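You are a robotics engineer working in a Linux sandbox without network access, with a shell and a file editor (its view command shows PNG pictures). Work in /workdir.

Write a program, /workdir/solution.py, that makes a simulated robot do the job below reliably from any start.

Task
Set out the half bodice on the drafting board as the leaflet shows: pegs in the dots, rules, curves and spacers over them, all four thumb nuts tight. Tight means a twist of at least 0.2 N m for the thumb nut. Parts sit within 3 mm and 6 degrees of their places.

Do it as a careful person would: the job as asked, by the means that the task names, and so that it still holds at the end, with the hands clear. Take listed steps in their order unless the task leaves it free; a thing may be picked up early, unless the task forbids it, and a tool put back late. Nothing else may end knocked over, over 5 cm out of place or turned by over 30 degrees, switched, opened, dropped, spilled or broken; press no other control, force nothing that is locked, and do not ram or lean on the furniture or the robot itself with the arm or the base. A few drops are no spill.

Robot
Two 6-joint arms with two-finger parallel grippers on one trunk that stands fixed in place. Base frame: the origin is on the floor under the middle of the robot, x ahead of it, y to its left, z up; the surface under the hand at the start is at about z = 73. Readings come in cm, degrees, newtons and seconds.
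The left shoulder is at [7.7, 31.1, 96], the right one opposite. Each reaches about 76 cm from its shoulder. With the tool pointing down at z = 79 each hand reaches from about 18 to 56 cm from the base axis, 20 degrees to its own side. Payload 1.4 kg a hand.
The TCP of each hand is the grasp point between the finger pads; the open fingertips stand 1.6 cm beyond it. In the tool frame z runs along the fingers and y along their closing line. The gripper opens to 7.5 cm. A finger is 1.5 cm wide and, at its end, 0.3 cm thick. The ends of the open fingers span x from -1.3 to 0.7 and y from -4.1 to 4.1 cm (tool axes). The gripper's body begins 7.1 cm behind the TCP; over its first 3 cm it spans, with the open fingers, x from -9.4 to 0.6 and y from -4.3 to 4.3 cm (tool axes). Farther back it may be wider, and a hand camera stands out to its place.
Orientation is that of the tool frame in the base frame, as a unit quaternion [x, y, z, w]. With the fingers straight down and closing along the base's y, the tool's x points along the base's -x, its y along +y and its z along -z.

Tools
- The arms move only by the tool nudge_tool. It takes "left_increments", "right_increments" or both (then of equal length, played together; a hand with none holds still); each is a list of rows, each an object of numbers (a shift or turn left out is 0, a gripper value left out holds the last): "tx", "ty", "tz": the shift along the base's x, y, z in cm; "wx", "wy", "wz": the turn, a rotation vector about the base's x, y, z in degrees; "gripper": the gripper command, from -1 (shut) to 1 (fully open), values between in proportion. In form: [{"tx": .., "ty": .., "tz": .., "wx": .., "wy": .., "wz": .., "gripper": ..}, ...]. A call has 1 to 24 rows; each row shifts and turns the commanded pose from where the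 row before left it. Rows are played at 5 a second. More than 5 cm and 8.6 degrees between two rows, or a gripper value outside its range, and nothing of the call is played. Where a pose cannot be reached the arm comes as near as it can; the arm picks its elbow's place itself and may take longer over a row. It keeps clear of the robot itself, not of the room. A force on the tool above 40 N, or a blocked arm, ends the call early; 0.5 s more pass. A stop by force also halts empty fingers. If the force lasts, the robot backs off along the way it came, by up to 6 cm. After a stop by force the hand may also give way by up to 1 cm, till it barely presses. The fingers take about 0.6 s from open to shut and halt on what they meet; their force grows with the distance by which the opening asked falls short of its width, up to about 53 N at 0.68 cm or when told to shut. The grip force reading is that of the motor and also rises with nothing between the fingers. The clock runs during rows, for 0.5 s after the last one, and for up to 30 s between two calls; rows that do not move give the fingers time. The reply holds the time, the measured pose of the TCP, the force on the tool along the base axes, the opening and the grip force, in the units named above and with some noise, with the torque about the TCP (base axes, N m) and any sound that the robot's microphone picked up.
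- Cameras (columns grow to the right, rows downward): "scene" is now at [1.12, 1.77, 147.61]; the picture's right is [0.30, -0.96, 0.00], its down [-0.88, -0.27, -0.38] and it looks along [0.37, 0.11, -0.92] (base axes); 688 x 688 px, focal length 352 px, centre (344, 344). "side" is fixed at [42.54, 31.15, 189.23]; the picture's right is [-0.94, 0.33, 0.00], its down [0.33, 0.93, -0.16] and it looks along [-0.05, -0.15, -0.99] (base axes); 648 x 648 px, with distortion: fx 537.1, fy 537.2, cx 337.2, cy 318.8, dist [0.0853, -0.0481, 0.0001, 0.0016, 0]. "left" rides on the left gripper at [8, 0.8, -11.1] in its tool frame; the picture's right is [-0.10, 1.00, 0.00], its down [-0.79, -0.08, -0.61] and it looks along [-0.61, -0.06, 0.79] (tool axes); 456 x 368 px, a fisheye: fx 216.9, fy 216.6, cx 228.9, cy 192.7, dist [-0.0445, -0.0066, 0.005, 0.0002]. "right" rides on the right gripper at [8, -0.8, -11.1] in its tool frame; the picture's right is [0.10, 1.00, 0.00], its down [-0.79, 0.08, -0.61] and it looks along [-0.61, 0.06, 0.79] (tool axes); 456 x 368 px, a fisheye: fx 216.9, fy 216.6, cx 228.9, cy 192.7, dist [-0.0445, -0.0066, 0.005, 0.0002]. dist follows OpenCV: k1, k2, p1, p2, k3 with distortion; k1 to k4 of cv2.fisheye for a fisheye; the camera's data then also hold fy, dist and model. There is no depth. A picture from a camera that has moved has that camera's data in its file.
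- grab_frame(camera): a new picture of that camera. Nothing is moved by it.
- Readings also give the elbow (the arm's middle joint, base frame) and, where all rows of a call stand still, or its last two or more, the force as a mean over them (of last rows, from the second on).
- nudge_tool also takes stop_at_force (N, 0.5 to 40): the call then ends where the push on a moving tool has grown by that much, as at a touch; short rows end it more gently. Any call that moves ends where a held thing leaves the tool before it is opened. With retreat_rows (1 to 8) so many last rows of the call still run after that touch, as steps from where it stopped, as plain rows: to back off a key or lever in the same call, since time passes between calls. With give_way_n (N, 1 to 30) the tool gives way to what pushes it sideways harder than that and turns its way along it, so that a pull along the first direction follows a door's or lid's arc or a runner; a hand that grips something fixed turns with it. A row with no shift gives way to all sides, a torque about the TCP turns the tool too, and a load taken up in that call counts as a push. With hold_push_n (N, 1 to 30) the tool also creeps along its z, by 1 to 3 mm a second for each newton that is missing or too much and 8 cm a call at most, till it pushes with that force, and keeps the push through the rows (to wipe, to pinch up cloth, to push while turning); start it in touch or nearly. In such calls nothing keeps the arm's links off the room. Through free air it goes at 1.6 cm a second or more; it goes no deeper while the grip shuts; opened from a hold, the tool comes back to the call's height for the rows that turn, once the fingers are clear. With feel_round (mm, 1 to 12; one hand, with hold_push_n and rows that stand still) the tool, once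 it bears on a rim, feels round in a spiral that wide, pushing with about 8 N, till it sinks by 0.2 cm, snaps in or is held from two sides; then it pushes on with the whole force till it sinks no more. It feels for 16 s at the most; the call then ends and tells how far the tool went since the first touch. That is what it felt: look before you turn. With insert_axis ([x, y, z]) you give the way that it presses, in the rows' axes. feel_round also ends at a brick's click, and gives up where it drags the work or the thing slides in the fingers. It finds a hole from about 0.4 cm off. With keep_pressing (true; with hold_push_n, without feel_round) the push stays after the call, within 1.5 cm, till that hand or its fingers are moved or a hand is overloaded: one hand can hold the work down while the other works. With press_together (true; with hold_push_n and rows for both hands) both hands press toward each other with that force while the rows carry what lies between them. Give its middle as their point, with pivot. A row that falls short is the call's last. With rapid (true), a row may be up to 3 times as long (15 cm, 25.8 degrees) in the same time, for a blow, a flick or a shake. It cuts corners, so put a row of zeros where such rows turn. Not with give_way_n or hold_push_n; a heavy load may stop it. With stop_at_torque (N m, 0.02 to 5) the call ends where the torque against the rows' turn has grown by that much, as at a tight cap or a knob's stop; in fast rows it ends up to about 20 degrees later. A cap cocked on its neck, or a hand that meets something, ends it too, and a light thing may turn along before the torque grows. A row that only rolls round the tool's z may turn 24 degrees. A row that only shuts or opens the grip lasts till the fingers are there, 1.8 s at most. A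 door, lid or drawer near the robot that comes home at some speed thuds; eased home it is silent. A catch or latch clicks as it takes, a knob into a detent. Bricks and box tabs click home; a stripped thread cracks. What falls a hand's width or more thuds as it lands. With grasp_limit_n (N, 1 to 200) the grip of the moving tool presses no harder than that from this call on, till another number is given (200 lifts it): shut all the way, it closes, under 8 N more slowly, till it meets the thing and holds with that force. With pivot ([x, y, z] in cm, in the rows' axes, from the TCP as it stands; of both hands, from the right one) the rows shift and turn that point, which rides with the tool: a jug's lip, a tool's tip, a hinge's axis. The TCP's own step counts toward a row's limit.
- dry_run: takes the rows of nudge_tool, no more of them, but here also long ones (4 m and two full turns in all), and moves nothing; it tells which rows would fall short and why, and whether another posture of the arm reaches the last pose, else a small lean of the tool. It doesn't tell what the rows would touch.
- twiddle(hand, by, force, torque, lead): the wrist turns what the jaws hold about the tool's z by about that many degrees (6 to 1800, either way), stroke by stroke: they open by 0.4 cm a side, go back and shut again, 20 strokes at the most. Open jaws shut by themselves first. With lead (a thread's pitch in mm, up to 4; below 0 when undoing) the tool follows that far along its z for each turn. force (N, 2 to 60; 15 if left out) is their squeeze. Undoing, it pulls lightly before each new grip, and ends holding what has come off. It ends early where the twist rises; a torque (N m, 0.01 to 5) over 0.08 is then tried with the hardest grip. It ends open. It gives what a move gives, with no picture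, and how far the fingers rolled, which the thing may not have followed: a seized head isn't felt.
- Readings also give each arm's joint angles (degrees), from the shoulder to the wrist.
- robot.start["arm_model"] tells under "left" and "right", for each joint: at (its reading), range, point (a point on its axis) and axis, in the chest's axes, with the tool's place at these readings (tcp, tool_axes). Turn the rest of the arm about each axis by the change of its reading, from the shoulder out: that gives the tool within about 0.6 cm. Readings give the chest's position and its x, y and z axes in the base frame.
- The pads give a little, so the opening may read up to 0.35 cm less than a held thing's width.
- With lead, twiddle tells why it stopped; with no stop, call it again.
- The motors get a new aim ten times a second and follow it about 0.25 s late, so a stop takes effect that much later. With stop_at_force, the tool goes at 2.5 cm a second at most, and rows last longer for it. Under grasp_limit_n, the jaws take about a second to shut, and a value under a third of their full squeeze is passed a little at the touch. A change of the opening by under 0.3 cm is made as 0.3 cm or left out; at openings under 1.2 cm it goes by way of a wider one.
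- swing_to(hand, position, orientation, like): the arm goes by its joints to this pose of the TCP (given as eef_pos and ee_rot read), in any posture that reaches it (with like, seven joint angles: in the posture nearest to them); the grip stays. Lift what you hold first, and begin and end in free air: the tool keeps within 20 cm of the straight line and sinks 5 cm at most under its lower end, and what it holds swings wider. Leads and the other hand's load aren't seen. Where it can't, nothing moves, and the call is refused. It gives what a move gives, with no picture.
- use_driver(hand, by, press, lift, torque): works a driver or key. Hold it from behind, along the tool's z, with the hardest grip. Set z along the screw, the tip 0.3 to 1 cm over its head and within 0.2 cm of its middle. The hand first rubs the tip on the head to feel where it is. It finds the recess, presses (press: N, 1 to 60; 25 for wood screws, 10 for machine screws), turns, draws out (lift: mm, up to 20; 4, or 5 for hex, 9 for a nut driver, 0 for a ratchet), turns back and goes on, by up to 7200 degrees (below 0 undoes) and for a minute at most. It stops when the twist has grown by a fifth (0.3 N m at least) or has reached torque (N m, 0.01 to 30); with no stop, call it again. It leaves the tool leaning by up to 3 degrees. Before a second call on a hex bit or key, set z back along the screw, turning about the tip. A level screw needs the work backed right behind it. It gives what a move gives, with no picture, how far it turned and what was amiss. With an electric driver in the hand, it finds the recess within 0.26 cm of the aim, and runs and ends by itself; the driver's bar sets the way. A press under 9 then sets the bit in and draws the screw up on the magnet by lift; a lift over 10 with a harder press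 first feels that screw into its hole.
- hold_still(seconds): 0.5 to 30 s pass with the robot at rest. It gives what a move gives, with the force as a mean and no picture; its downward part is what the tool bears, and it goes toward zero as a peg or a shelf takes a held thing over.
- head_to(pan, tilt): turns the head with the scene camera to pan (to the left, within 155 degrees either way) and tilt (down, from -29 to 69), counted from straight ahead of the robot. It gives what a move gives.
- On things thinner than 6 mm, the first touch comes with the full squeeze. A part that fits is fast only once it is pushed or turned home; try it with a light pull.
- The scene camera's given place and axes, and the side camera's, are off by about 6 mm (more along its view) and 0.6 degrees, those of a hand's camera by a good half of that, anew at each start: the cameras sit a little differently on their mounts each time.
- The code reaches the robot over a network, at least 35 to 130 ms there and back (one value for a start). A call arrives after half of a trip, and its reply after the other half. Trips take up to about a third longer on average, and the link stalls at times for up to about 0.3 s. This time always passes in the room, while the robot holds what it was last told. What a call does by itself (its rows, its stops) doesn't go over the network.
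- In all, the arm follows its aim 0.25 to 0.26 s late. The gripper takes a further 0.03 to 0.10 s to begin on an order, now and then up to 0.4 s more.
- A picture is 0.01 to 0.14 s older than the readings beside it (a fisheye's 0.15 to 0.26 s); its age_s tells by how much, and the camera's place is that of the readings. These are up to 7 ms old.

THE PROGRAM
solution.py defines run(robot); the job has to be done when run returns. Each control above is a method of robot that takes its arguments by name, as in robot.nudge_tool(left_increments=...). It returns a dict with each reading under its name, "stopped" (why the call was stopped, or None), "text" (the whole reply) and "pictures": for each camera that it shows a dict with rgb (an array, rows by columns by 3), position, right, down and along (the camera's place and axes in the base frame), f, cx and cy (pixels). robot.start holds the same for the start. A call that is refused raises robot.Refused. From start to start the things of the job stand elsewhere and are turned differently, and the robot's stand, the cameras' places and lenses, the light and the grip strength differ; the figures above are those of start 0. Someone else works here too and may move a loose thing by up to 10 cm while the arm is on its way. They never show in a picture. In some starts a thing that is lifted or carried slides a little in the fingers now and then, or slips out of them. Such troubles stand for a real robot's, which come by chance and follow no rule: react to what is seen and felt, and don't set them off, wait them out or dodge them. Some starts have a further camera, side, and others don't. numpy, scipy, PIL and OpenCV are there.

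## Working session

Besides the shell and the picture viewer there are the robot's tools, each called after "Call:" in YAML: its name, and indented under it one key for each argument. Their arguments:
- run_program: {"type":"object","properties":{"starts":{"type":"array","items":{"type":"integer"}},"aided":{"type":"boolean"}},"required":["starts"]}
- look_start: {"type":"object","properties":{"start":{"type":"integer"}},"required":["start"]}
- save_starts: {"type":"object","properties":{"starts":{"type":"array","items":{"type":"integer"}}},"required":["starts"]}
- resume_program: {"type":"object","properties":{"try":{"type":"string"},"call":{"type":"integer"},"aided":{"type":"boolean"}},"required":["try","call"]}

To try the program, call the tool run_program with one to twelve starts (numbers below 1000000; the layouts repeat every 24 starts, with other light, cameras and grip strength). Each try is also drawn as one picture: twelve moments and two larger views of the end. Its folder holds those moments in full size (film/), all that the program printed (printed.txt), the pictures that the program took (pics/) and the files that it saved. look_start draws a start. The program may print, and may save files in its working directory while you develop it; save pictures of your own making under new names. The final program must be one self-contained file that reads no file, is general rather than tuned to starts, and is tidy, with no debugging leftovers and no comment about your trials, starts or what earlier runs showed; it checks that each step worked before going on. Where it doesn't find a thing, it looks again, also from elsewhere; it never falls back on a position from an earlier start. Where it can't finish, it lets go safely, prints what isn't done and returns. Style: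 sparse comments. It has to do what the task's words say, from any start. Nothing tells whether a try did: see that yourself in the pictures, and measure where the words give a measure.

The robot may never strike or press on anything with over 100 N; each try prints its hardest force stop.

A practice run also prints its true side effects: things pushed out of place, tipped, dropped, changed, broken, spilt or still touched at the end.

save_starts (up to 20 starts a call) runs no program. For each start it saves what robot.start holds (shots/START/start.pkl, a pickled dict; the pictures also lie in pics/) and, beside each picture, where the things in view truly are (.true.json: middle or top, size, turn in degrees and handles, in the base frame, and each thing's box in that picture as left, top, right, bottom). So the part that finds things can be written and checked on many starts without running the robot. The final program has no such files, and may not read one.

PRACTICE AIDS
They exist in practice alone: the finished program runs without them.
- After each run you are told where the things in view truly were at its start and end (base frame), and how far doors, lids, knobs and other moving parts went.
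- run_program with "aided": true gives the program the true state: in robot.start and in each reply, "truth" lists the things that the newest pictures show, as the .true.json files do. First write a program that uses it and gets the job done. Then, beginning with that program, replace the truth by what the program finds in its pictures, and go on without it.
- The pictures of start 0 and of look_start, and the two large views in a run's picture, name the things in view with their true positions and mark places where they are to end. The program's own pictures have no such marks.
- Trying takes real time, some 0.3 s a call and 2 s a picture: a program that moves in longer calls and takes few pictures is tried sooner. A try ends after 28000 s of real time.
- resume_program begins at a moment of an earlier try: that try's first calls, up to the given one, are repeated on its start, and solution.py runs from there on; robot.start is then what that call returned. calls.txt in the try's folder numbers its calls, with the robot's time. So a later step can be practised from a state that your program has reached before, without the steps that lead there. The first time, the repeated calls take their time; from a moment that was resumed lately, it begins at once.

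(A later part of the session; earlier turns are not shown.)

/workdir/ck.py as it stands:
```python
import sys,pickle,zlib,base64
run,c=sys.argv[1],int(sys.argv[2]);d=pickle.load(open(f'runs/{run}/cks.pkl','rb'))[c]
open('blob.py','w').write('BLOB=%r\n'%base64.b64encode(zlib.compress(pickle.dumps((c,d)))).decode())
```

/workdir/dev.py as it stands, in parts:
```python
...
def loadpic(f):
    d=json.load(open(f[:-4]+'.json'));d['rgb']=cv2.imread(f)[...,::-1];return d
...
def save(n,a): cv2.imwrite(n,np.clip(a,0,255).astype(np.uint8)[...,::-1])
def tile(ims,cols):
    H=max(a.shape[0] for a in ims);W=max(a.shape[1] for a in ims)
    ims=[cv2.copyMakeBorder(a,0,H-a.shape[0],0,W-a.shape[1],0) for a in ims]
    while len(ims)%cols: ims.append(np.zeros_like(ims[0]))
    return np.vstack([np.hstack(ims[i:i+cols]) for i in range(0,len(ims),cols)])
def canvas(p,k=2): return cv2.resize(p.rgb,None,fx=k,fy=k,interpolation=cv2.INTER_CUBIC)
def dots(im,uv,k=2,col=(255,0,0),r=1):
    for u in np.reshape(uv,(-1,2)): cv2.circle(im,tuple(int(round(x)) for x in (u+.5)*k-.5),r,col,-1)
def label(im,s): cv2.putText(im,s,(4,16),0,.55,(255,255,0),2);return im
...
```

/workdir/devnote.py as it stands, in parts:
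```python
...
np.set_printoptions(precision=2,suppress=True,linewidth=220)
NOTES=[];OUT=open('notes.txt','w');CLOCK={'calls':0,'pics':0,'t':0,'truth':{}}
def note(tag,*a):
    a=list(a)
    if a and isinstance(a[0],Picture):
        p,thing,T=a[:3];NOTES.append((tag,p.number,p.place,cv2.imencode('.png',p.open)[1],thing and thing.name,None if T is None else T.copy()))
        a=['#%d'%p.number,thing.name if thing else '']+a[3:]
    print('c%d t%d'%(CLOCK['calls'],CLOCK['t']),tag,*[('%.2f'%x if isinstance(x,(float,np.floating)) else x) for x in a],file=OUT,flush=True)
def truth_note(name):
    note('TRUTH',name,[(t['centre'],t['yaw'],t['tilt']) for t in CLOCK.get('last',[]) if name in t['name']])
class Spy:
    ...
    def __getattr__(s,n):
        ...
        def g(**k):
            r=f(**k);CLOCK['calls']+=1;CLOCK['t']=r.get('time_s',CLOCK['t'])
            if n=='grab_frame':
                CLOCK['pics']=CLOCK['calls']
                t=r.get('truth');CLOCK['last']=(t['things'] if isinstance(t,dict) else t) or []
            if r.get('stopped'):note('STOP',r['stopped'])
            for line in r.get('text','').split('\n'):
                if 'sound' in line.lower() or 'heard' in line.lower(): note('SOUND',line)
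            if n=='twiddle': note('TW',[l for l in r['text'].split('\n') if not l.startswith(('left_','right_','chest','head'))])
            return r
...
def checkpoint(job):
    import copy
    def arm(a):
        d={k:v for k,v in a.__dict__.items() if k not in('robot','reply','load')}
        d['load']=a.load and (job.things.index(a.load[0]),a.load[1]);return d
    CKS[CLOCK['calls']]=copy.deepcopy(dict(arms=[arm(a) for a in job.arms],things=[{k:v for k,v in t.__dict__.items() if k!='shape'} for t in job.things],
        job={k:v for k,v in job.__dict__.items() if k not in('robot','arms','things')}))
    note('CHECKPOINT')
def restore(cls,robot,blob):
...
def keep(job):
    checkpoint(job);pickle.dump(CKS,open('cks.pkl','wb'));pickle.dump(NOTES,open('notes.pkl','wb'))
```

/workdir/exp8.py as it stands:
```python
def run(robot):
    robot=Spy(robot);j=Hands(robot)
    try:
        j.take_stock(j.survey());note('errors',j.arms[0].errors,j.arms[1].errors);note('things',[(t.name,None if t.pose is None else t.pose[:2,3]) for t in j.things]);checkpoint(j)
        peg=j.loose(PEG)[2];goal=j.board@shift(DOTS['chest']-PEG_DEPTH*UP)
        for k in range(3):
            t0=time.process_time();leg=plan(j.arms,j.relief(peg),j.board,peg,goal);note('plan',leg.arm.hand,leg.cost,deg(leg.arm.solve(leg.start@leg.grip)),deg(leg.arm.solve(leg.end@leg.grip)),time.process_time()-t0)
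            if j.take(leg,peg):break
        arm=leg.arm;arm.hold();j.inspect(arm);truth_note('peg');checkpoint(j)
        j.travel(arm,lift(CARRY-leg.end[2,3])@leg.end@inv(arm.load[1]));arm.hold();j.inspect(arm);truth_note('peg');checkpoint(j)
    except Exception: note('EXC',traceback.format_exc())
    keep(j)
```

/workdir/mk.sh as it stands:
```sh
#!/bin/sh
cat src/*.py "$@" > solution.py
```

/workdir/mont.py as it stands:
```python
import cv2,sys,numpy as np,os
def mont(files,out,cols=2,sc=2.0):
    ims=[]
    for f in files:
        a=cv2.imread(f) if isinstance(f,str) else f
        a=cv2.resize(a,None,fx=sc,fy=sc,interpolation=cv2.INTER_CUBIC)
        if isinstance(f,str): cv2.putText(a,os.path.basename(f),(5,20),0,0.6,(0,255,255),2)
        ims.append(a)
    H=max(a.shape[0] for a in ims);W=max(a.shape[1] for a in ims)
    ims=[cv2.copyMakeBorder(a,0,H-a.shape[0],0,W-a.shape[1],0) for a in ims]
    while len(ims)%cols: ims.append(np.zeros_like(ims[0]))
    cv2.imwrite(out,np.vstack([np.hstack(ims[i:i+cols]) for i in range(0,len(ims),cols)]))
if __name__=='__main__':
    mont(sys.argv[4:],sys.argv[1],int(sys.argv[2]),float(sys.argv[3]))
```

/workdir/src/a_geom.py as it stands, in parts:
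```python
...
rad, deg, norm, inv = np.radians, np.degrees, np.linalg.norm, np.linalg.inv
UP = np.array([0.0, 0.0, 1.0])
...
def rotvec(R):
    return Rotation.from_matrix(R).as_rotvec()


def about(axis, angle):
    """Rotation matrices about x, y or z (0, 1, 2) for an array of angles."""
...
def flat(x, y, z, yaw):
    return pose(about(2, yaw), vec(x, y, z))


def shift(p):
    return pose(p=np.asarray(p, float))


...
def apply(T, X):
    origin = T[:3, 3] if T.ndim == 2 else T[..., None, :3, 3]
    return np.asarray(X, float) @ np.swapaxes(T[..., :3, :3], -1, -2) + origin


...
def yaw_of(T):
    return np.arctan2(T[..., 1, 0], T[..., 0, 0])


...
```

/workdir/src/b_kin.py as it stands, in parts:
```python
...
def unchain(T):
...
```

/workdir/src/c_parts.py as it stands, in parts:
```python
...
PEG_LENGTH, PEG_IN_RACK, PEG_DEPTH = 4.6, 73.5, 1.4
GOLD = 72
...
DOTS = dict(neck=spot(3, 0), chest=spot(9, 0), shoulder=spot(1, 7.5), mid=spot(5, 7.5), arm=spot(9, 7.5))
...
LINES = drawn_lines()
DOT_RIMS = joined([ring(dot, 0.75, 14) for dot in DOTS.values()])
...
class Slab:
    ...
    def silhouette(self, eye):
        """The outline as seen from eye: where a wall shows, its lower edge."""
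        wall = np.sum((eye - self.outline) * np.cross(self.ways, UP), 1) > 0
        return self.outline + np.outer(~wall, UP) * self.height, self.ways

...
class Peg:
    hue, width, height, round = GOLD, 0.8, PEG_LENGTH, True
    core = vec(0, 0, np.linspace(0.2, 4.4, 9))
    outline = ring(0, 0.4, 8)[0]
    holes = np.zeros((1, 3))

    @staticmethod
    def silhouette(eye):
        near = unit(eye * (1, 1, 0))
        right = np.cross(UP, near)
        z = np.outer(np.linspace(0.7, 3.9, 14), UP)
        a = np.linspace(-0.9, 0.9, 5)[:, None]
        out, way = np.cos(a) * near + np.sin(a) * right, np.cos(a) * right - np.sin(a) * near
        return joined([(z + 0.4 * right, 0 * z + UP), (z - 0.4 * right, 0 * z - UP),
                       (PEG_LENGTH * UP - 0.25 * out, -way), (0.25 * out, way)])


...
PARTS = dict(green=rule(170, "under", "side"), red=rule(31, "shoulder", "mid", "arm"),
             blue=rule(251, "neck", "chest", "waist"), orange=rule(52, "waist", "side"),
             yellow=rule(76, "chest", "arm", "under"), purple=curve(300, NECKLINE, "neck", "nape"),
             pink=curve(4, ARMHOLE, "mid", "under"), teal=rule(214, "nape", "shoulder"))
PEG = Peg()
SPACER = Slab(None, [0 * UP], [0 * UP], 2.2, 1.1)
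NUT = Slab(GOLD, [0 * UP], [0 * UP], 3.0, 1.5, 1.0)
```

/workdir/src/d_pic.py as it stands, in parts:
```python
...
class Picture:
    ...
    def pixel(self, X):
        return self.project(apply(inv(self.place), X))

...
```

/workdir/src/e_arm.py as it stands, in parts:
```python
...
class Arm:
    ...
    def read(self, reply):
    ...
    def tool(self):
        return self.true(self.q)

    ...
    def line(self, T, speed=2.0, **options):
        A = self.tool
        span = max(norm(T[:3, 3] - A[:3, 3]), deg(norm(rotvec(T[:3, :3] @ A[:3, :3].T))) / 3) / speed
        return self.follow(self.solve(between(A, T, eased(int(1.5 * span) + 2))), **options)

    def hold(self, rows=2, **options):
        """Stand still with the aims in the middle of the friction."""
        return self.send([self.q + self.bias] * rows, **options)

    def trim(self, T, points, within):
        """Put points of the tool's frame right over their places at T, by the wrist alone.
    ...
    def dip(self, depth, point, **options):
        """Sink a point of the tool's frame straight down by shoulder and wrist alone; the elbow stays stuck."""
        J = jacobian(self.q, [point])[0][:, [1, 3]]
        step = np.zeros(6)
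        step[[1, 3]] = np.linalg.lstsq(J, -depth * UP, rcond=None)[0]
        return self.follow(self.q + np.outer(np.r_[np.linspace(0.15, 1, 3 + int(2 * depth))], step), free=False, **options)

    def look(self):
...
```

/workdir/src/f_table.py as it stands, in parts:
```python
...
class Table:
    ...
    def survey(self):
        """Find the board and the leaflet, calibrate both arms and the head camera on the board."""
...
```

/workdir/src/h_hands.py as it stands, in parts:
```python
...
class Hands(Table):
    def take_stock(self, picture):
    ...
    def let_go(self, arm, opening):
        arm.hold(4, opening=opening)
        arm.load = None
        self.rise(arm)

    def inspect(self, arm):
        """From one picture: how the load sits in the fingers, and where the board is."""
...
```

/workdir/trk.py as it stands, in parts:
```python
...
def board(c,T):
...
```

```bash
cd /workdir && cat runs/011_start0/notes.txt; cat > vn.py <<'E'
# view notes: vn.py run [filter] -> v/a.png
from dev import *
SH={**{n:s for n,(s,_) in PARTS.items()},'peg':PEG,'nut':NUT,'spacer':SPACER}
def pics(run):
    return {int(os.path.basename(f)[:3].rstrip('_')) if os.path.basename(f)[3]=='_' else int(os.path.basename(f)[:4]):f for f in glob.glob(f'runs/{run}/pics/*.png')}
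def show(run,nums,k=2,crop=None,plain=False):
    N=pickle.load(open(f'runs/{run}/notes.pkl','rb'));P=pics(run);ims=[]
    for n in sorted({x[1] for x in N}|set(nums or [])):
        if nums and n not in nums: continue
        p=Picture(loadpic(P[n] if n in P else P[n-OFF]));im=canvas(p,k);im*=230/np.percentile(im,98)
        for tag,m,place,op,name,T in N:
            if m!=n or T is None or plain: continue
            p.place=place
            if name is None: dots(im,p.pixel(apply(T,np.vstack([LINES[0],DOT_RIMS[0]]))),k,(0,255,0),1 if k>2 else 0)
            else: dots(im,p.pixel(apply(T,SH[name].silhouette(apply(inv(T),place[:3,3]))[0])),k,(255,0,0),1)
        if crop: im=im[crop[1]*k:crop[3]*k,crop[0]*k:crop[2]*k].copy()
        ims.append(label(im,str(n)))
    return ims
OFF=0
if __name__=='__main__':
    import argparse;a=argparse.ArgumentParser();a.add_argument('run');a.add_argument('nums',type=int,nargs='*');a.add_argument('-k',type=int,default=2);a.add_argument('-c',type=int,nargs=4);a.add_argument('-n',type=int,default=2);a.add_argument('-o',type=int,default=0);a.add_argument('-p',action='store_true');a=a.parse_args();OFF=a.o
    save('v/a.png',tile(show(a.run,a.nums,a.k,a.c,a.p),a.n))
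E
ls runs/011_start0/pics | tail -8; python3 vn.py 011_start0
```

```text
c91 t225 errors [ 0.01  0.01 -0.01 -0.01  0.04 -0.02  0.01  0.02  0.18  0.   -0.02 -0.19  0.31 -0.16 -0.    0.01  0.   -0.17 -0.15  0.2 ] [ 0.    0.01 -0.01 -0.02  0.04  0.04  0.01  0.02  0.07 -0.   -0.02 -0.48  0.29  0.02 -0.    0.    0.    0.03  0.35  0.31]
c91 t225 things [('green', array([ 27.57, -11.66])), ('red', array([27.95, 58.75])), ('blue', array([34.58, 45.27])), ('orange', array([42.3 , 65.97])), ('yellow', array([29.29, 51.41])), ('purple', array([ 20.64, -24.1 ])), ('pink', array([ 35.25, -24.39])), ('teal', array([ 45.56, -26.12])), ('peg', array([54.71, 22.28])), ('peg', array([54.16, 26.24])), ('peg', array([53.6, 30.2])), ('peg', array([53.04, 34.16])), ('peg', array([52.49, 38.12])), ('nut', array([ 44.13, -12.99])), ('nut', array([55.05, -5.52])), ('nut', array([54.06, 13.03])), ('nut', array([68.1 , -6.95])), ('spacer', array([15.76, 50.37])), ('spacer', array([ 50.65, -16.15])), ('spacer', array([45.2, 42.2]))]
c91 t225 CHECKPOINT
c91 t225 plan left 1.16 [-0.92 47.03 85.33 28.03 -2.15  0.98] [-23.79  34.56 107.11  18.75  -1.82   0.73] 0.02
c98 t248 EXC Traceback (most recent call last):
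  File "solution.py", line 1259, in run
    if j.take(leg,peg):break
       ~~~~~~^^^^^^^^^
  File "solution.py", line 1132, in take
    if not self.sight(arm, thing, True):
           ~~~~~~~~~~^^^^^^^^^^^^^^^^^^
  File "solution.py", line 1108, in sight
    if shape.lopsided and guess[:3, 0] @ known[:3, 0] < 0:
       ^^^^^^^^^^^^^^
AttributeError: 'Peg' object has no attribute 'lopsided'

c98 t248 CHECKPOINT
107_right.json
107_right.png
112_right.json
112_right.png
115_right.json
115_right.png
124_left.json
124_left.pngTraceback (most recent call last):
  File "/workdir/vn.py", line 22, in <module>
    save('v/a.png',tile(show(a.run,a.nums,a.k,a.c,a.p),a.n))
                   ~~~~^^^^^^^^^^^^^^^^^^^^^^^^^^^^^^^^^^^^
  File "/workdir/dev.py", line 14, in tile
    H=max(a.shape[0] for a in ims);W=max(a.shape[1] for a in ims)
ValueError: max() iterable argument is empty
```

```bash
cd /workdir && head -20 runs/011_start0/calls.txt | cut -c1-150; tail -8 runs/011_start0/calls.txt | cut -c1-150; ls runs/011_start0/pics | grep png | tr '\n' ' '; python3 -c "
import json;d=json.load(open('runs/011_start0/pics/124_left.json'));print(d.keys())"; python3 mont.py v/a.png 2 1.5 runs/011_start0/pics/124_left.png runs/011_start0/pics/00[1-9]_scene.png
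```

```text
1 4.8 s nudge_tool
2 10.3 s nudge_tool
3 14.1 s nudge_tool
4 14.2 s grab_frame
5 21.1 s nudge_tool
6 24.6 s nudge_tool
7 25.6 s nudge_tool
8 25.6 s grab_frame
9 31.4 s nudge_tool
10 32.4 s nudge_tool
11 33.4 s nudge_tool
12 33.5 s grab_frame
13 39.0 s nudge_tool
14 43.6 s nudge_tool
15 44.6 s nudge_tool
16 44.7 s grab_frame
17 50.5 s nudge_tool
18 54.9 s nudge_tool
19 55.9 s nudge_tool
20 56.0 s grab_frame
91 225.9 s grab_frame
92 233.6 s nudge_tool
93 239.0 s nudge_tool
94 240.0 s nudge_tool
95 245.4 s nudge_tool
96 247.4 s nudge_tool
97 248.4 s nudge_tool
98 248.5 s grab_frame
000_left.png 000_right.png 000_scene.png 000_side.png 005_scene.png 010_left.png 015_left.png 021_left.png 027_left.png 032_left.png 037_left.png 041_left.png 046_left.png 052_left.png 057_left.png 062_left.png 066_left.png 070_left.png 079_right.png 082_right.png 086_right.png 091_right.png 094_right.png 099_right.png 103_right.png 107_right.png 112_right.png 115_right.png 124_left.png dict_keys(['position', 'right', 'down', 'along', 'f', 'cx', 'cy', 'fy', 'dist', 'model', 'age_s'])
```

View /workdir/v/a.png

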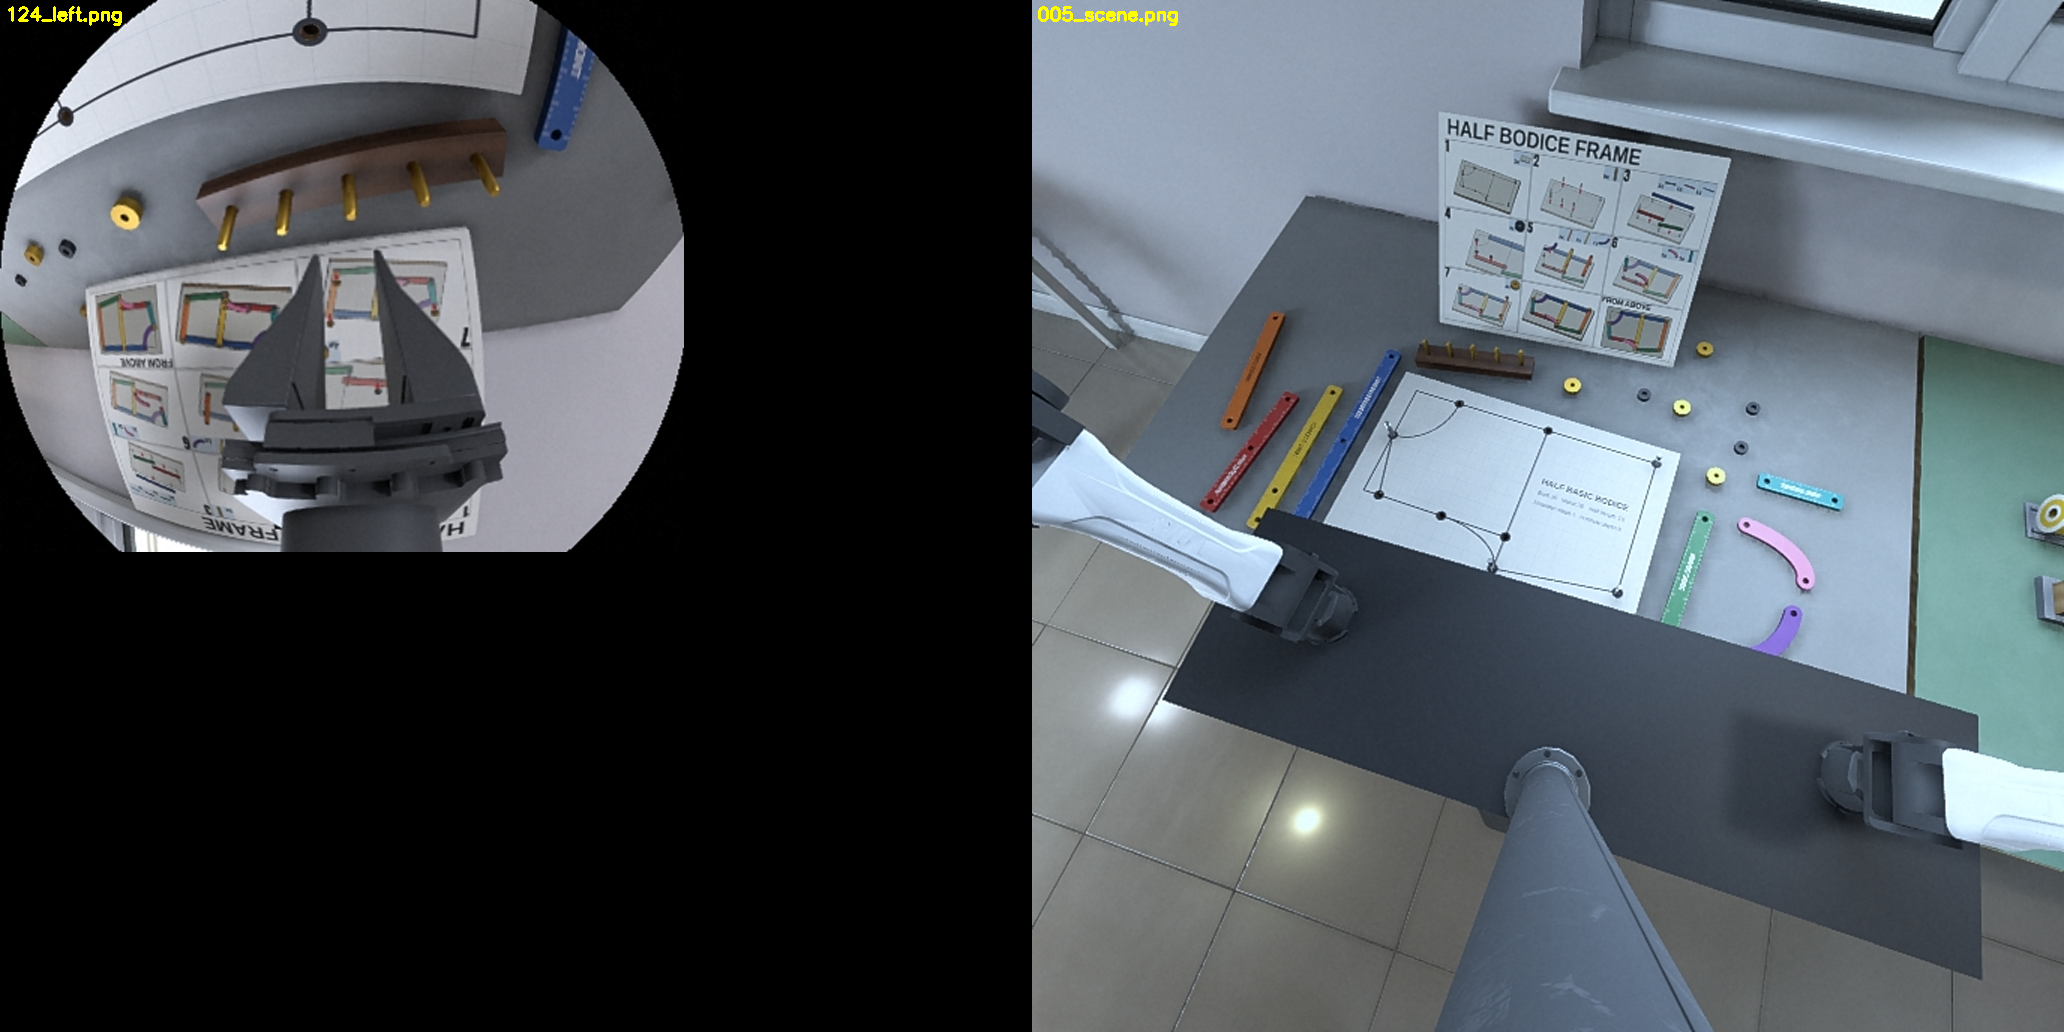

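```bash
cd /workdir && python3 - <<'E'
s=open('src/c_parts.py').read()
s=s.replace("    hue, width, height, round = GOLD, 0.8, PEG_LENGTH, True\n","    hue, width, height, round, lopsided = GOLD, 0.8, PEG_LENGTH, True, False\n")
open('src/c_parts.py','w').write(s)
s=open('devnote.py').read()
s=s.replace("CLOCK['pics']=CLOCK['calls']\n","CLOCK['pics']=CLOCK['calls'];GRABS.append(CLOCK['calls'])\n").replace("NOTES=[];","NOTES=[];GRABS=[];").replace("pickle.dump(NOTES,","pickle.dump((GRABS,NOTES),")
open('devnote.py','w').write(s)
s=open('vn.py').read()
s=s.replace("""    return {int(os.path.basename(f)[:3].rstrip('_')) if os.path.basename(f)[3]=='_' else int(os.path.basename(f)[:4]):f for f in glob.glob(f'runs/{run}/pics/*.png')}""",
"""    G=pickle.load(open(f'runs/{run}/notes.pkl','rb'))[0];F=sorted(glob.glob(f'runs/{run}/pics/*.png'),key=lambda f:int(os.path.basename(f).split('_')[0]))
    return dict(zip(G,F[-len(G):]))""").replace("N=pickle.load(open(f'runs/{run}/notes.pkl','rb'));","N=pickle.load(open(f'runs/{run}/notes.pkl','rb'))[1];").replace("P[n] if n in P else P[n-OFF]","P[n]")
open('vn.py','w').write(s)
s=open('exp8.py').read()
s=s.replace("j=Hands(robot)","j=restore(Hands,robot,BLOB)").replace("        j.take_stock(j.survey())","        #")
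open('exp8.py','w').write(s)
E
python3 ck.py 011_start0 91; ./mk.sh devnote.py blob.py exp8.py
```

```text
(no output)
```

Call:
resume_program:
  try: "011_start0"
  call: 91
  aided: true

```text
start 0: the program ran to its end; ended at 272 s after 23 calls; force stops 0; side effects: df peg2 is still touched; picture: runs/012_start0/film.png
truly, at the start (base frame, cm): drafting board middle [31.7, 17.3, 75.9], turned -93.0 degrees; brass peg middle [52.7, 38.1, 75.8], turned 99.0 degrees; brass peg middle [53.3, 34.2, 75.8], turned 99.0 degrees; brass peg middle [53.9, 30.2, 75.8], turned 99.0 degrees; brass peg middle [54.5, 26.3, 75.8], turned 99.0 degrees; brass peg middle [55.1, 22.3, 75.8], turned 99.0 degrees; blue centre line rule middle [34.4, 45.2, 73.4], turned -3.0 degrees; red armhole line rule middle [27.7, 58.7, 73.4], turned -7.0 degrees; green side seam rule middle [27.6, -11.7, 73.4], turned -6.0 degrees; yellow chest line rule middle [29.1, 51.3, 73.4], turned 178.0 degrees; orange waist line rule middle [42.0, 66.0, 73.4], turned 8.0 degrees; purple neckline curve middle [21.8, -23.1, 73.4], turned -95.0 degrees; teal shoulder rule middle [45.5, -26.1, 73.4], turned -92.0 degrees; pink armhole curve middle [34.3, -23.6, 73.4], turned -97.0 degrees; black spacer middle [56.1, 1.0, 73.4], turned 151.0 degrees; black spacer middle [58.7, -17.0, 73.4], turned 103.0 degrees
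truly, at the end (base frame, cm): drafting board middle [31.7, 17.3, 75.9], turned -93.0 degrees; brass peg middle [52.6, 38.1, 75.8], turned 99.0 degrees; brass peg middle [53.2, 34.2, 75.8], turned 99.0 degrees; brass peg middle [43.7, 13.9, 83.2], turned 78.0 degrees; brass peg middle [54.5, 26.3, 75.8], turned 99.0 degrees; brass peg middle [55.1, 22.3, 75.8], turned 99.0 degrees; blue centre line rule middle [34.4, 45.2, 73.4], turned -3.0 degrees; red armhole line rule middle [27.7, 58.7, 73.4], turned -7.0 degrees; green side seam rule middle [27.6, -11.7, 73.4], turned -6.0 degrees; yellow chest line rule middle [29.1, 51.3, 73.4], turned 178.0 degrees; orange waist line rule middle [42.0, 66.0, 73.4], turned 8.0 degrees; purple neckline curve middle [21.8, -23.1, 73.4], turned -95.0 degrees; teal shoulder rule middle [45.5, -26.1, 73.4], turned -92.0 degrees; pink armhole curve middle [34.3, -23.6, 73.4], turned -97.0 degrees; black spacer middle [56.1, 1.0, 73.4], turned 151.0 degrees; black spacer middle [58.7, -17.0, 73.4], turned 103.0 degrees
```

```bash
cd /workdir && cat runs/012_start0/notes.txt; head -3 runs/012_start0/calls.txt; python3 vn.py 012_start0 -k 3 -c 110 20 350 220 -n 3
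```

```text
c91 t0 plan left 1.16 [-0.92 47.03 85.33 28.03 -2.15  0.98] [-23.79  34.56 107.11  18.75  -1.82   0.73] 0.03
c98 t246 sight #98 peg 0.63 24 [0.   0.   0.   0.05 0.02 0.03]
c105 t259 sight #105 peg 0.55 21 [0.   0.   0.   0.05 0.02 0.03]
c107 t263 grip peg off [0.21 0.02 0.29] [0.22 0.02 0.29] width 0.63
c111 t267 held #111 peg 0.36 8 [0.01 0.03 0.   0.1  0.03 0.06] moved [-0.97 -0.24  0.01] [ 0.02  0.1  -0.  ]
c111 t267 board #111  1.00 107 [0.   0.   0.   0.05 0.04 0.06] moved [-1.14  1.29 -1.09]
c111 t267 TRUTH peg [([52.6, 38.1, 75.8], 99.0, 0), ([53.2, 34.2, 75.8], 99.0, 0), ([53.5, 30.2, 82.8], 100.0, 1), ([54.5, 26.3, 75.8], 99.0, 0), ([55.1, 22.3, 75.8], 99.0, 0)]
c111 t267 CHECKPOINT
c114 t272 held #114 peg 0.70 16 [0.01 0.02 0.   0.08 0.02 0.06] moved [-0.84  0.03 -0.03] [-0.02  0.12  0.  ]
c114 t272 board #114  1.00 211 [0.   0.   0.   0.04 0.02 0.03] moved [-0.59  1.24 -0.22]
c114 t272 TRUTH peg [([52.6, 38.1, 75.8], 99.0, 0), ([53.2, 34.2, 75.8], 99.0, 0), ([43.7, 13.9, 83.2], 78.0, 1), ([54.5, 26.3, 75.8], 99.0, 0), ([55.1, 22.3, 75.8], 99.0, 0)]
c114 t272 CHECKPOINT
c114 t272 CHECKPOINT
1 4.8 s nudge_tool
2 10.3 s nudge_tool
3 14.1 s nudge_tool
```

View /workdir/v/a.png

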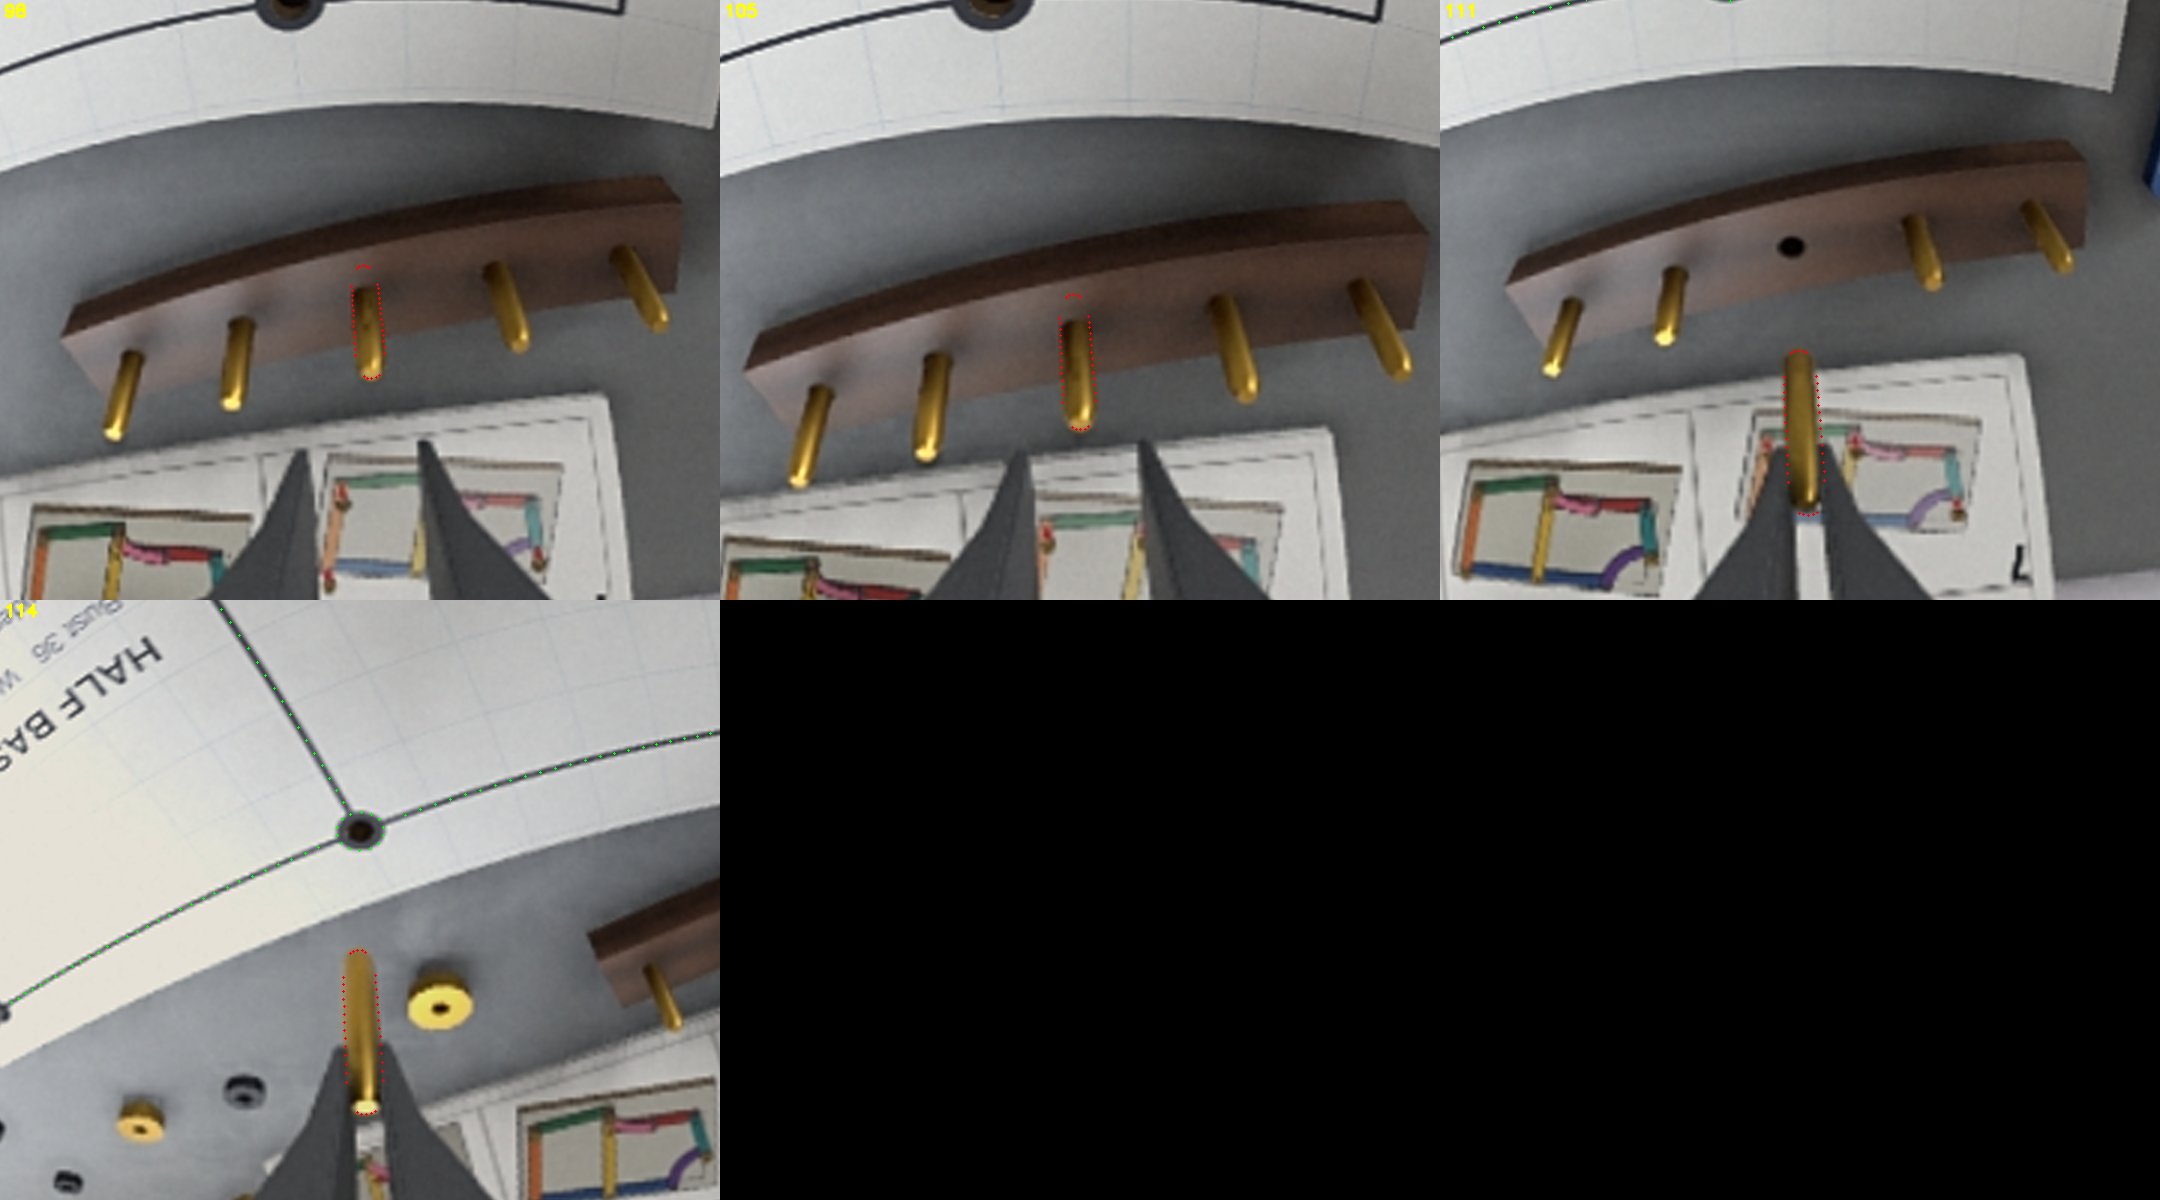

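```bash
cd /workdir && cat > exp9.py <<'E'
def run(robot):
    robot=Spy(robot);j=restore(Hands,robot,BLOB)
    try:
        arm=j.arms[0];peg=arm.load[0];board=j.inspect(arm)
        def where(tag):
            T=inv(board)@arm.tool@arm.load[1];note(tag,(T[:3,3]-DOTS['chest'])*10,deg(rotvec(T[:3,:3]@about(2,-yaw_of(T)))),'F',arm.reply['left_ft_force'],'bias',deg(arm.bias))
        def goal(h):
            P=board@shift(DOTS['chest']+h*UP);return flat(*P[:3,3],yaw_of(arm.tool@arm.load[1]))@inv(arm.load[1])
        arm.line(goal(0.45),rest=3);where('line');board=j.inspect(arm);where('seen')
        tip=apply(arm.load[1],[[0,0,0]])
        note('trim',arm.trim(goal(0.45),tip,0.05));where('trimmed');board=j.inspect(arm);where('seen');checkpoint(j)
        arm.dip(0.9,tip[0]);where('dip');arm.look();truth_note('peg')
        arm.line(goal(-1.4),speed=0.7,free=False);where('down');arm.look();truth_note('peg')
        arm.line(goal(-2.3),speed=0.7,free=False);where('down');arm.look();truth_note('peg')
        arm.hold();where('held')
        j.let_go(arm,2.4);arm.hold();arm.look();truth_note('peg')
    except Exception: note('EXC',traceback.format_exc())
    keep(j)
E
python3 ck.py 012_start0 114; ./mk.sh devnote.py blob.py exp9.py
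```

```text
(no output)
```

Call:
resume_program:
  try: "012_start0"
  call: 114
  aided: true

```text
start 0: the program ran to its end; ended at 297 s after 20 calls; force stops 0; side effects: none; picture: runs/013_start0/film.png
truly, at the start (base frame, cm): drafting board middle [31.7, 17.3, 75.9], turned -93.0 degrees; brass peg middle [52.7, 38.1, 75.8], turned 99.0 degrees; brass peg middle [53.3, 34.2, 75.8], turned 99.0 degrees; brass peg middle [53.9, 30.2, 75.8], turned 99.0 degrees; brass peg middle [54.5, 26.3, 75.8], turned 99.0 degrees; brass peg middle [55.1, 22.3, 75.8], turned 99.0 degrees; blue centre line rule middle [34.4, 45.2, 73.4], turned -3.0 degrees; red armhole line rule middle [27.7, 58.7, 73.4], turned -7.0 degrees; green side seam rule middle [27.6, -11.7, 73.4], turned -6.0 degrees; yellow chest line rule middle [29.1, 51.3, 73.4], turned 178.0 degrees; orange waist line rule middle [42.0, 66.0, 73.4], turned 8.0 degrees; purple neckline curve middle [21.8, -23.1, 73.4], turned -95.0 degrees; teal shoulder rule middle [45.5, -26.1, 73.4], turned -92.0 degrees; pink armhole curve middle [34.3, -23.6, 73.4], turned -97.0 degrees; black spacer middle [56.1, 1.0, 73.4], turned 151.0 degrees; black spacer middle [58.7, -17.0, 73.4], turned 103.0 degrees
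truly, at the end (base frame, cm): drafting board middle [31.7, 17.3, 75.9], turned -93.0 degrees; brass peg middle [52.6, 38.1, 75.8], turned 99.0 degrees; brass peg middle [53.2, 34.2, 75.8], turned 99.0 degrees; brass peg middle [41.8, 14.3, 75.6], turned 86.0 degrees; brass peg middle [54.5, 26.3, 75.8], turned 99.0 degrees; brass peg middle [55.1, 22.3, 75.8], turned 99.0 degrees; blue centre line rule middle [34.4, 45.2, 73.4], turned -3.0 degrees; red armhole line rule middle [27.7, 58.7, 73.4], turned -7.0 degrees; green side seam rule middle [27.6, -11.7, 73.4], turned -6.0 degrees; yellow chest line rule middle [29.1, 51.3, 73.4], turned 178.0 degrees; orange waist line rule middle [42.0, 66.0, 73.4], turned 8.0 degrees; purple neckline curve middle [21.8, -23.1, 73.4], turned -95.0 degrees; teal shoulder rule middle [45.5, -26.1, 73.4], turned -92.0 degrees; pink armhole curve middle [34.3, -23.6, 73.4], turned -97.0 degrees; black spacer middle [56.1, 1.0, 73.4], turned 151.0 degrees; black spacer middle [58.7, -17.0, 73.4], turned 103.0 degrees
```

```bash
cd /workdir && cat runs/013_start0/notes.txt | sed 's/(\[52.6.*34.2, 75.8\], 99.0, 0), //; s/(\[54.5.*//'; python3 vn.py 013_start0 -k 4 -c 170 80 290 220 -n 4
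```

```text
c115 t0 held #115 peg 0.83 19 [0.01 0.01 0.   0.08 0.02 0.06] moved [-0.01  0.1  -0.12] [-0.01  0.36  0.  ]
c115 t0 board #115  1.00 212 [0.   0.   0.   0.04 0.02 0.03] moved [-0.55  1.21 -0.07]
c116 t274 line [0.82 1.06 6.15] [0.38 0.02 0.  ] F [-0.3, -1.2, 2.5] bias [ 0.15  0.19 -0.32 -0.01  0.05 -0.07]
c117 t274 held #117 peg 0.92 22 [0.01 0.02 0.   0.08 0.02 0.06] moved [-0.01 -0.01 -0.15] [ 0.01  0.35 -0.  ]
c117 t274 board #117  0.99 182 [0.   0.   0.   0.03 0.01 0.02] moved [-0.1   0.26 -0.14]
c117 t274 seen [0.29 0.72 6.13] [ 0.76 -0.05  0.  ] F [-0.3, -1.2, 2.5] bias [ 0.15  0.19 -0.32 -0.01  0.05 -0.07]
c122 t285 trim False
c122 t285 trimmed [0.87 1.92 6.24] [ 1.01 -0.17  0.  ] F [3.3, -1.6, 0.0] bias [ 0.15  0.19 -0.32 -0.01  0.05 -0.07]
c123 t285 held #123 peg 0.79 19 [0.01 0.01 0.   0.08 0.02 0.06] moved [-0.11  0.01 -0.1 ] [-0.03  0.14  0.  ]
c123 t285 board #123  0.99 183 [0.   0.   0.   0.03 0.01 0.02] moved [ 0.22  0.07 -0.28]
c123 t285 seen [0.65 1.8  6.14] [ 1.11 -0.14  0.  ] F [3.3, -1.6, 0.0] bias [ 0.15  0.19 -0.32 -0.01  0.05 -0.07]
c123 t285 CHECKPOINT
c124 t287 dip [ 0.84  2.43 -0.09] [ 0.95 -0.08  0.  ] F [-4.4, 2.9, 3.4] bias [ 0.15  0.19 -0.32 -0.01  0.05 -0.07]
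c125 t287 TRUTH peg [([43.9, 14.1, 77.5], 78.0, 0), 
c126 t289 down [ 1.24  2.7  -1.53] [ 0.88 -0.33 -0.  ] F [-4.8, 1.2, 10.5] bias [ 0.15  0.19 -0.32 -0.01  0.05 -0.07]
c127 t289 TRUTH peg [([43.9, 14.1, 77.5], 78.0, 0), 
c128 t292 down [ 1.29  2.59 -2.26] [ 0.89 -0.36 -0.  ] F [-4.3, 2.4, 17.3] bias [ 0.15  0.19 -0.32 -0.01  0.05 -0.07]
c129 t292 TRUTH peg [([43.9, 14.1, 77.5], 79.0, 0), 
c130 t293 held [ 1.5   3.14 -0.97] [ 0.96 -0.39 -0.  ] F [-2.1, 0.8, 1.5] bias [ 0.15  0.19 -0.32 -0.01  0.05 -0.07]
c134 t297 TRUTH peg [([41.8, 14.3, 75.6], 86.0, 90), 
c134 t297 CHECKPOINT
```

View /workdir/v/a.png

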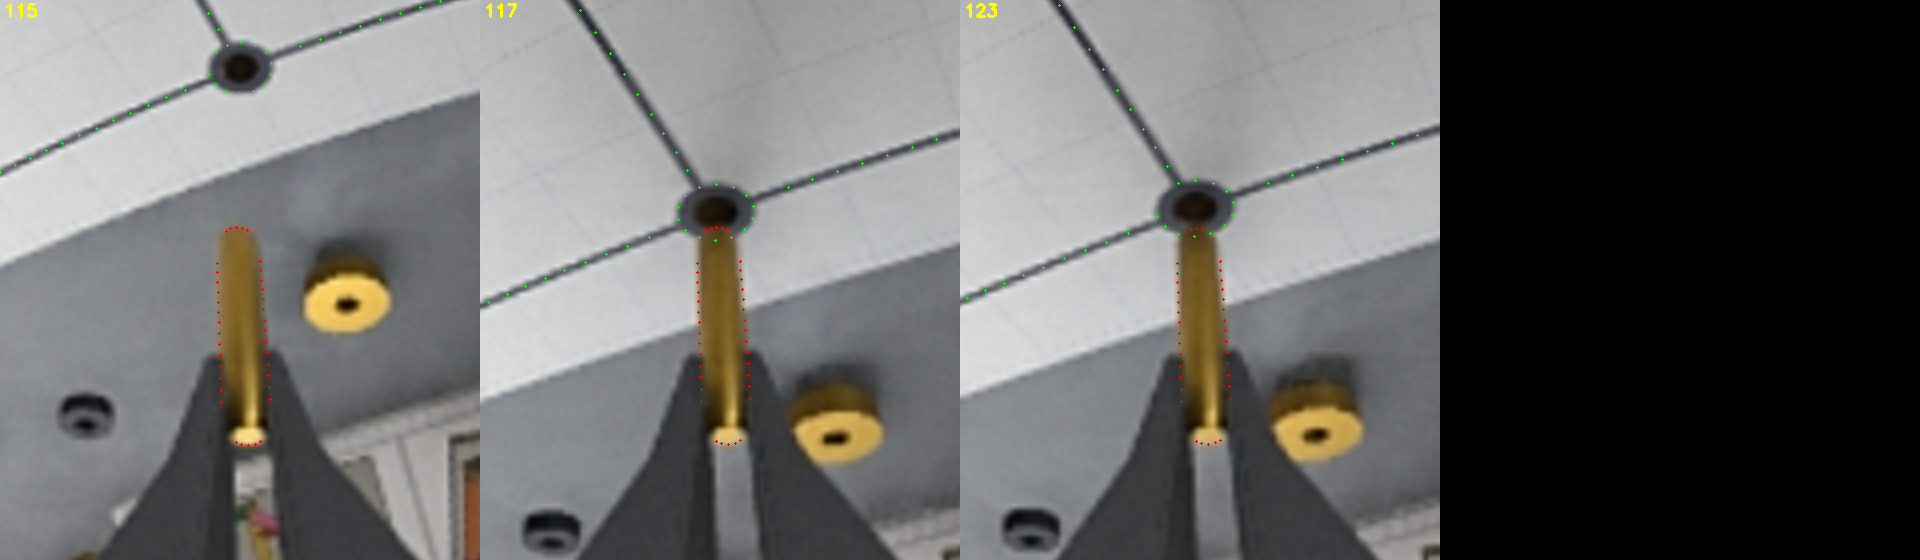

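```bash
cd /workdir && cat > exp10.py <<'E'
def run(robot):
    robot=Spy(robot);j=restore(Hands,robot,BLOB)
    try:
        arm=j.arms[0];peg=arm.load[0];board=j.inspect(arm)
        def where(tag):
            T=inv(board)@arm.tool@arm.load[1];note(tag,(T[:3,3]-DOTS['chest'])*10,deg(rotvec(T[:3,:3]@about(2,-yaw_of(T)))),'F',arm.reply['left_ft_force'],'q',deg(arm.q),'aim-q',deg(unchain(shift(-arm.foot)@arm.aim)-arm.q))
        def goal(h):
            P=board@shift(DOTS['chest']+h*UP);return flat(*P[:3,3],yaw_of(arm.tool@arm.load[1]))@inv(arm.load[1])
        tip=apply(arm.load[1],[[0,0,0]]);where('start')
        send=arm.send
        def spy(aims,**k):
            r=send(aims,**k);where(' sent');note('  lag',deg(arm.wrist_lag[3:]));return r
        arm.send=spy
        note('trim',arm.trim(goal(0.45),tip,0.05));arm.send=send
        arm.dip(0.7,tip[0]);where('dip')
        arm.hold();where('hold')
        r=robot.nudge_tool(left_increments=[{}]*3,hold_push_n=8,feel_round=4);arm.read(r);note('feel',r['text']);where('felt')
        arm.aim=arm.reading
        arm.look();truth_note('peg')
    except Exception: note('EXC',traceback.format_exc())
    keep(j)
E
python3 ck.py 013_start0 123; ./mk.sh devnote.py blob.py exp10.py
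```

```text
(no output)
```

Call:
resume_program:
  try: "013_start0"
  call: 123
  aided: true

```text
start 0: the program crashed; ended at 318 s after 10 calls; force stops 0; side effects: df peg2 is still touched; picture: runs/014_start0/film.png
truly, at the start (base frame, cm): drafting board middle [31.7, 17.3, 75.9], turned -93.0 degrees; brass peg middle [52.7, 38.1, 75.8], turned 99.0 degrees; brass peg middle [53.3, 34.2, 75.8], turned 99.0 degrees; brass peg middle [53.9, 30.2, 75.8], turned 99.0 degrees; brass peg middle [54.5, 26.3, 75.8], turned 99.0 degrees; brass peg middle [55.1, 22.3, 75.8], turned 99.0 degrees; blue centre line rule middle [34.4, 45.2, 73.4], turned -3.0 degrees; red armhole line rule middle [27.7, 58.7, 73.4], turned -7.0 degrees; green side seam rule middle [27.6, -11.7, 73.4], turned -6.0 degrees; yellow chest line rule middle [29.1, 51.3, 73.4], turned 178.0 degrees; orange waist line rule middle [42.0, 66.0, 73.4], turned 8.0 degrees; purple neckline curve middle [21.8, -23.1, 73.4], turned -95.0 degrees; teal shoulder rule middle [45.5, -26.1, 73.4], turned -92.0 degrees; pink armhole curve middle [34.3, -23.6, 73.4], turned -97.0 degrees; black spacer middle [56.1, 1.0, 73.4], turned 151.0 degrees; black spacer middle [58.7, -17.0, 73.4], turned 103.0 degrees
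truly, at the end (base frame, cm): drafting board middle [31.7, 17.3, 75.9], turned -93.0 degrees; brass peg middle [52.6, 38.1, 75.8], turned 99.0 degrees; brass peg middle [53.2, 34.2, 75.8], turned 99.0 degrees; brass peg middle [44.3, 13.9, 77.5], turned 80.0 degrees; brass peg middle [54.5, 26.3, 75.8], turned 99.0 degrees; brass peg middle [55.1, 22.3, 75.8], turned 99.0 degrees; blue centre line rule middle [34.4, 45.2, 73.4], turned -3.0 degrees; red armhole line rule middle [27.7, 58.7, 73.4], turned -7.0 degrees; green side seam rule middle [27.6, -11.7, 73.4], turned -6.0 degrees; yellow chest line rule middle [29.1, 51.3, 73.4], turned 178.0 degrees; orange waist line rule middle [42.0, 66.0, 73.4], turned 8.0 degrees; purple neckline curve middle [21.8, -23.1, 73.4], turned -95.0 degrees; teal shoulder rule middle [45.5, -26.1, 73.4], turned -92.0 degrees; pink armhole curve middle [34.3, -23.6, 73.4], turned -97.0 degrees; black spacer middle [56.1, 1.0, 73.4], turned 151.0 degrees; black spacer middle [58.7, -17.0, 73.4], turned 103.0 degrees
y, memo)] = deepcopy(value, memo)
                             ~~~~~~~~^^^^^^^^^^^^^
    y = copier(x, memo)
    append(deepcopy(a, memo))
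           ~~~~~~~~^^^^^^^^^
    y = copier(x, memo)
    y[deepcopy(key, memo)] = deepcopy(value, memo)
                             ~~~~~~~~^^^^^^^^^^^^^
    y = copier(x, memo)
    return type(x)(x.__func__, deepcopy(x.__self__, memo))
                               ~~~~~~~~^^^^^^^^^^^^^^^^^^
    y = _reconstruct(x, memo, *rv)
    state = deepcopy(state, memo)
    y = copier(x, memo)
    y[deepcopy(key, memo)] = deepcopy(value, memo)
                             ~~~~~~~~^^^^^^^^^^^^^
    y = _reconstruct(x, memo, *rv)
    if hasattr(y, '__setstate__'):
       ~~~~~~~^^^^^^^^^^^^^^^^^^^
  File "solution.py", line 1216, in __getattr__
    f=getattr(s.r,n)
              ^^^
  File "solution.py", line 1216, in __getattr__
    f=getattr(s.r,n)
              ^^^
  File "solution.py", line 1216, in __getattr__
    f=getattr(s.r,n)
              ^^^
  [Previous line repeated 977 more times]
RecursionError: maximum recursion depth exceeded
```

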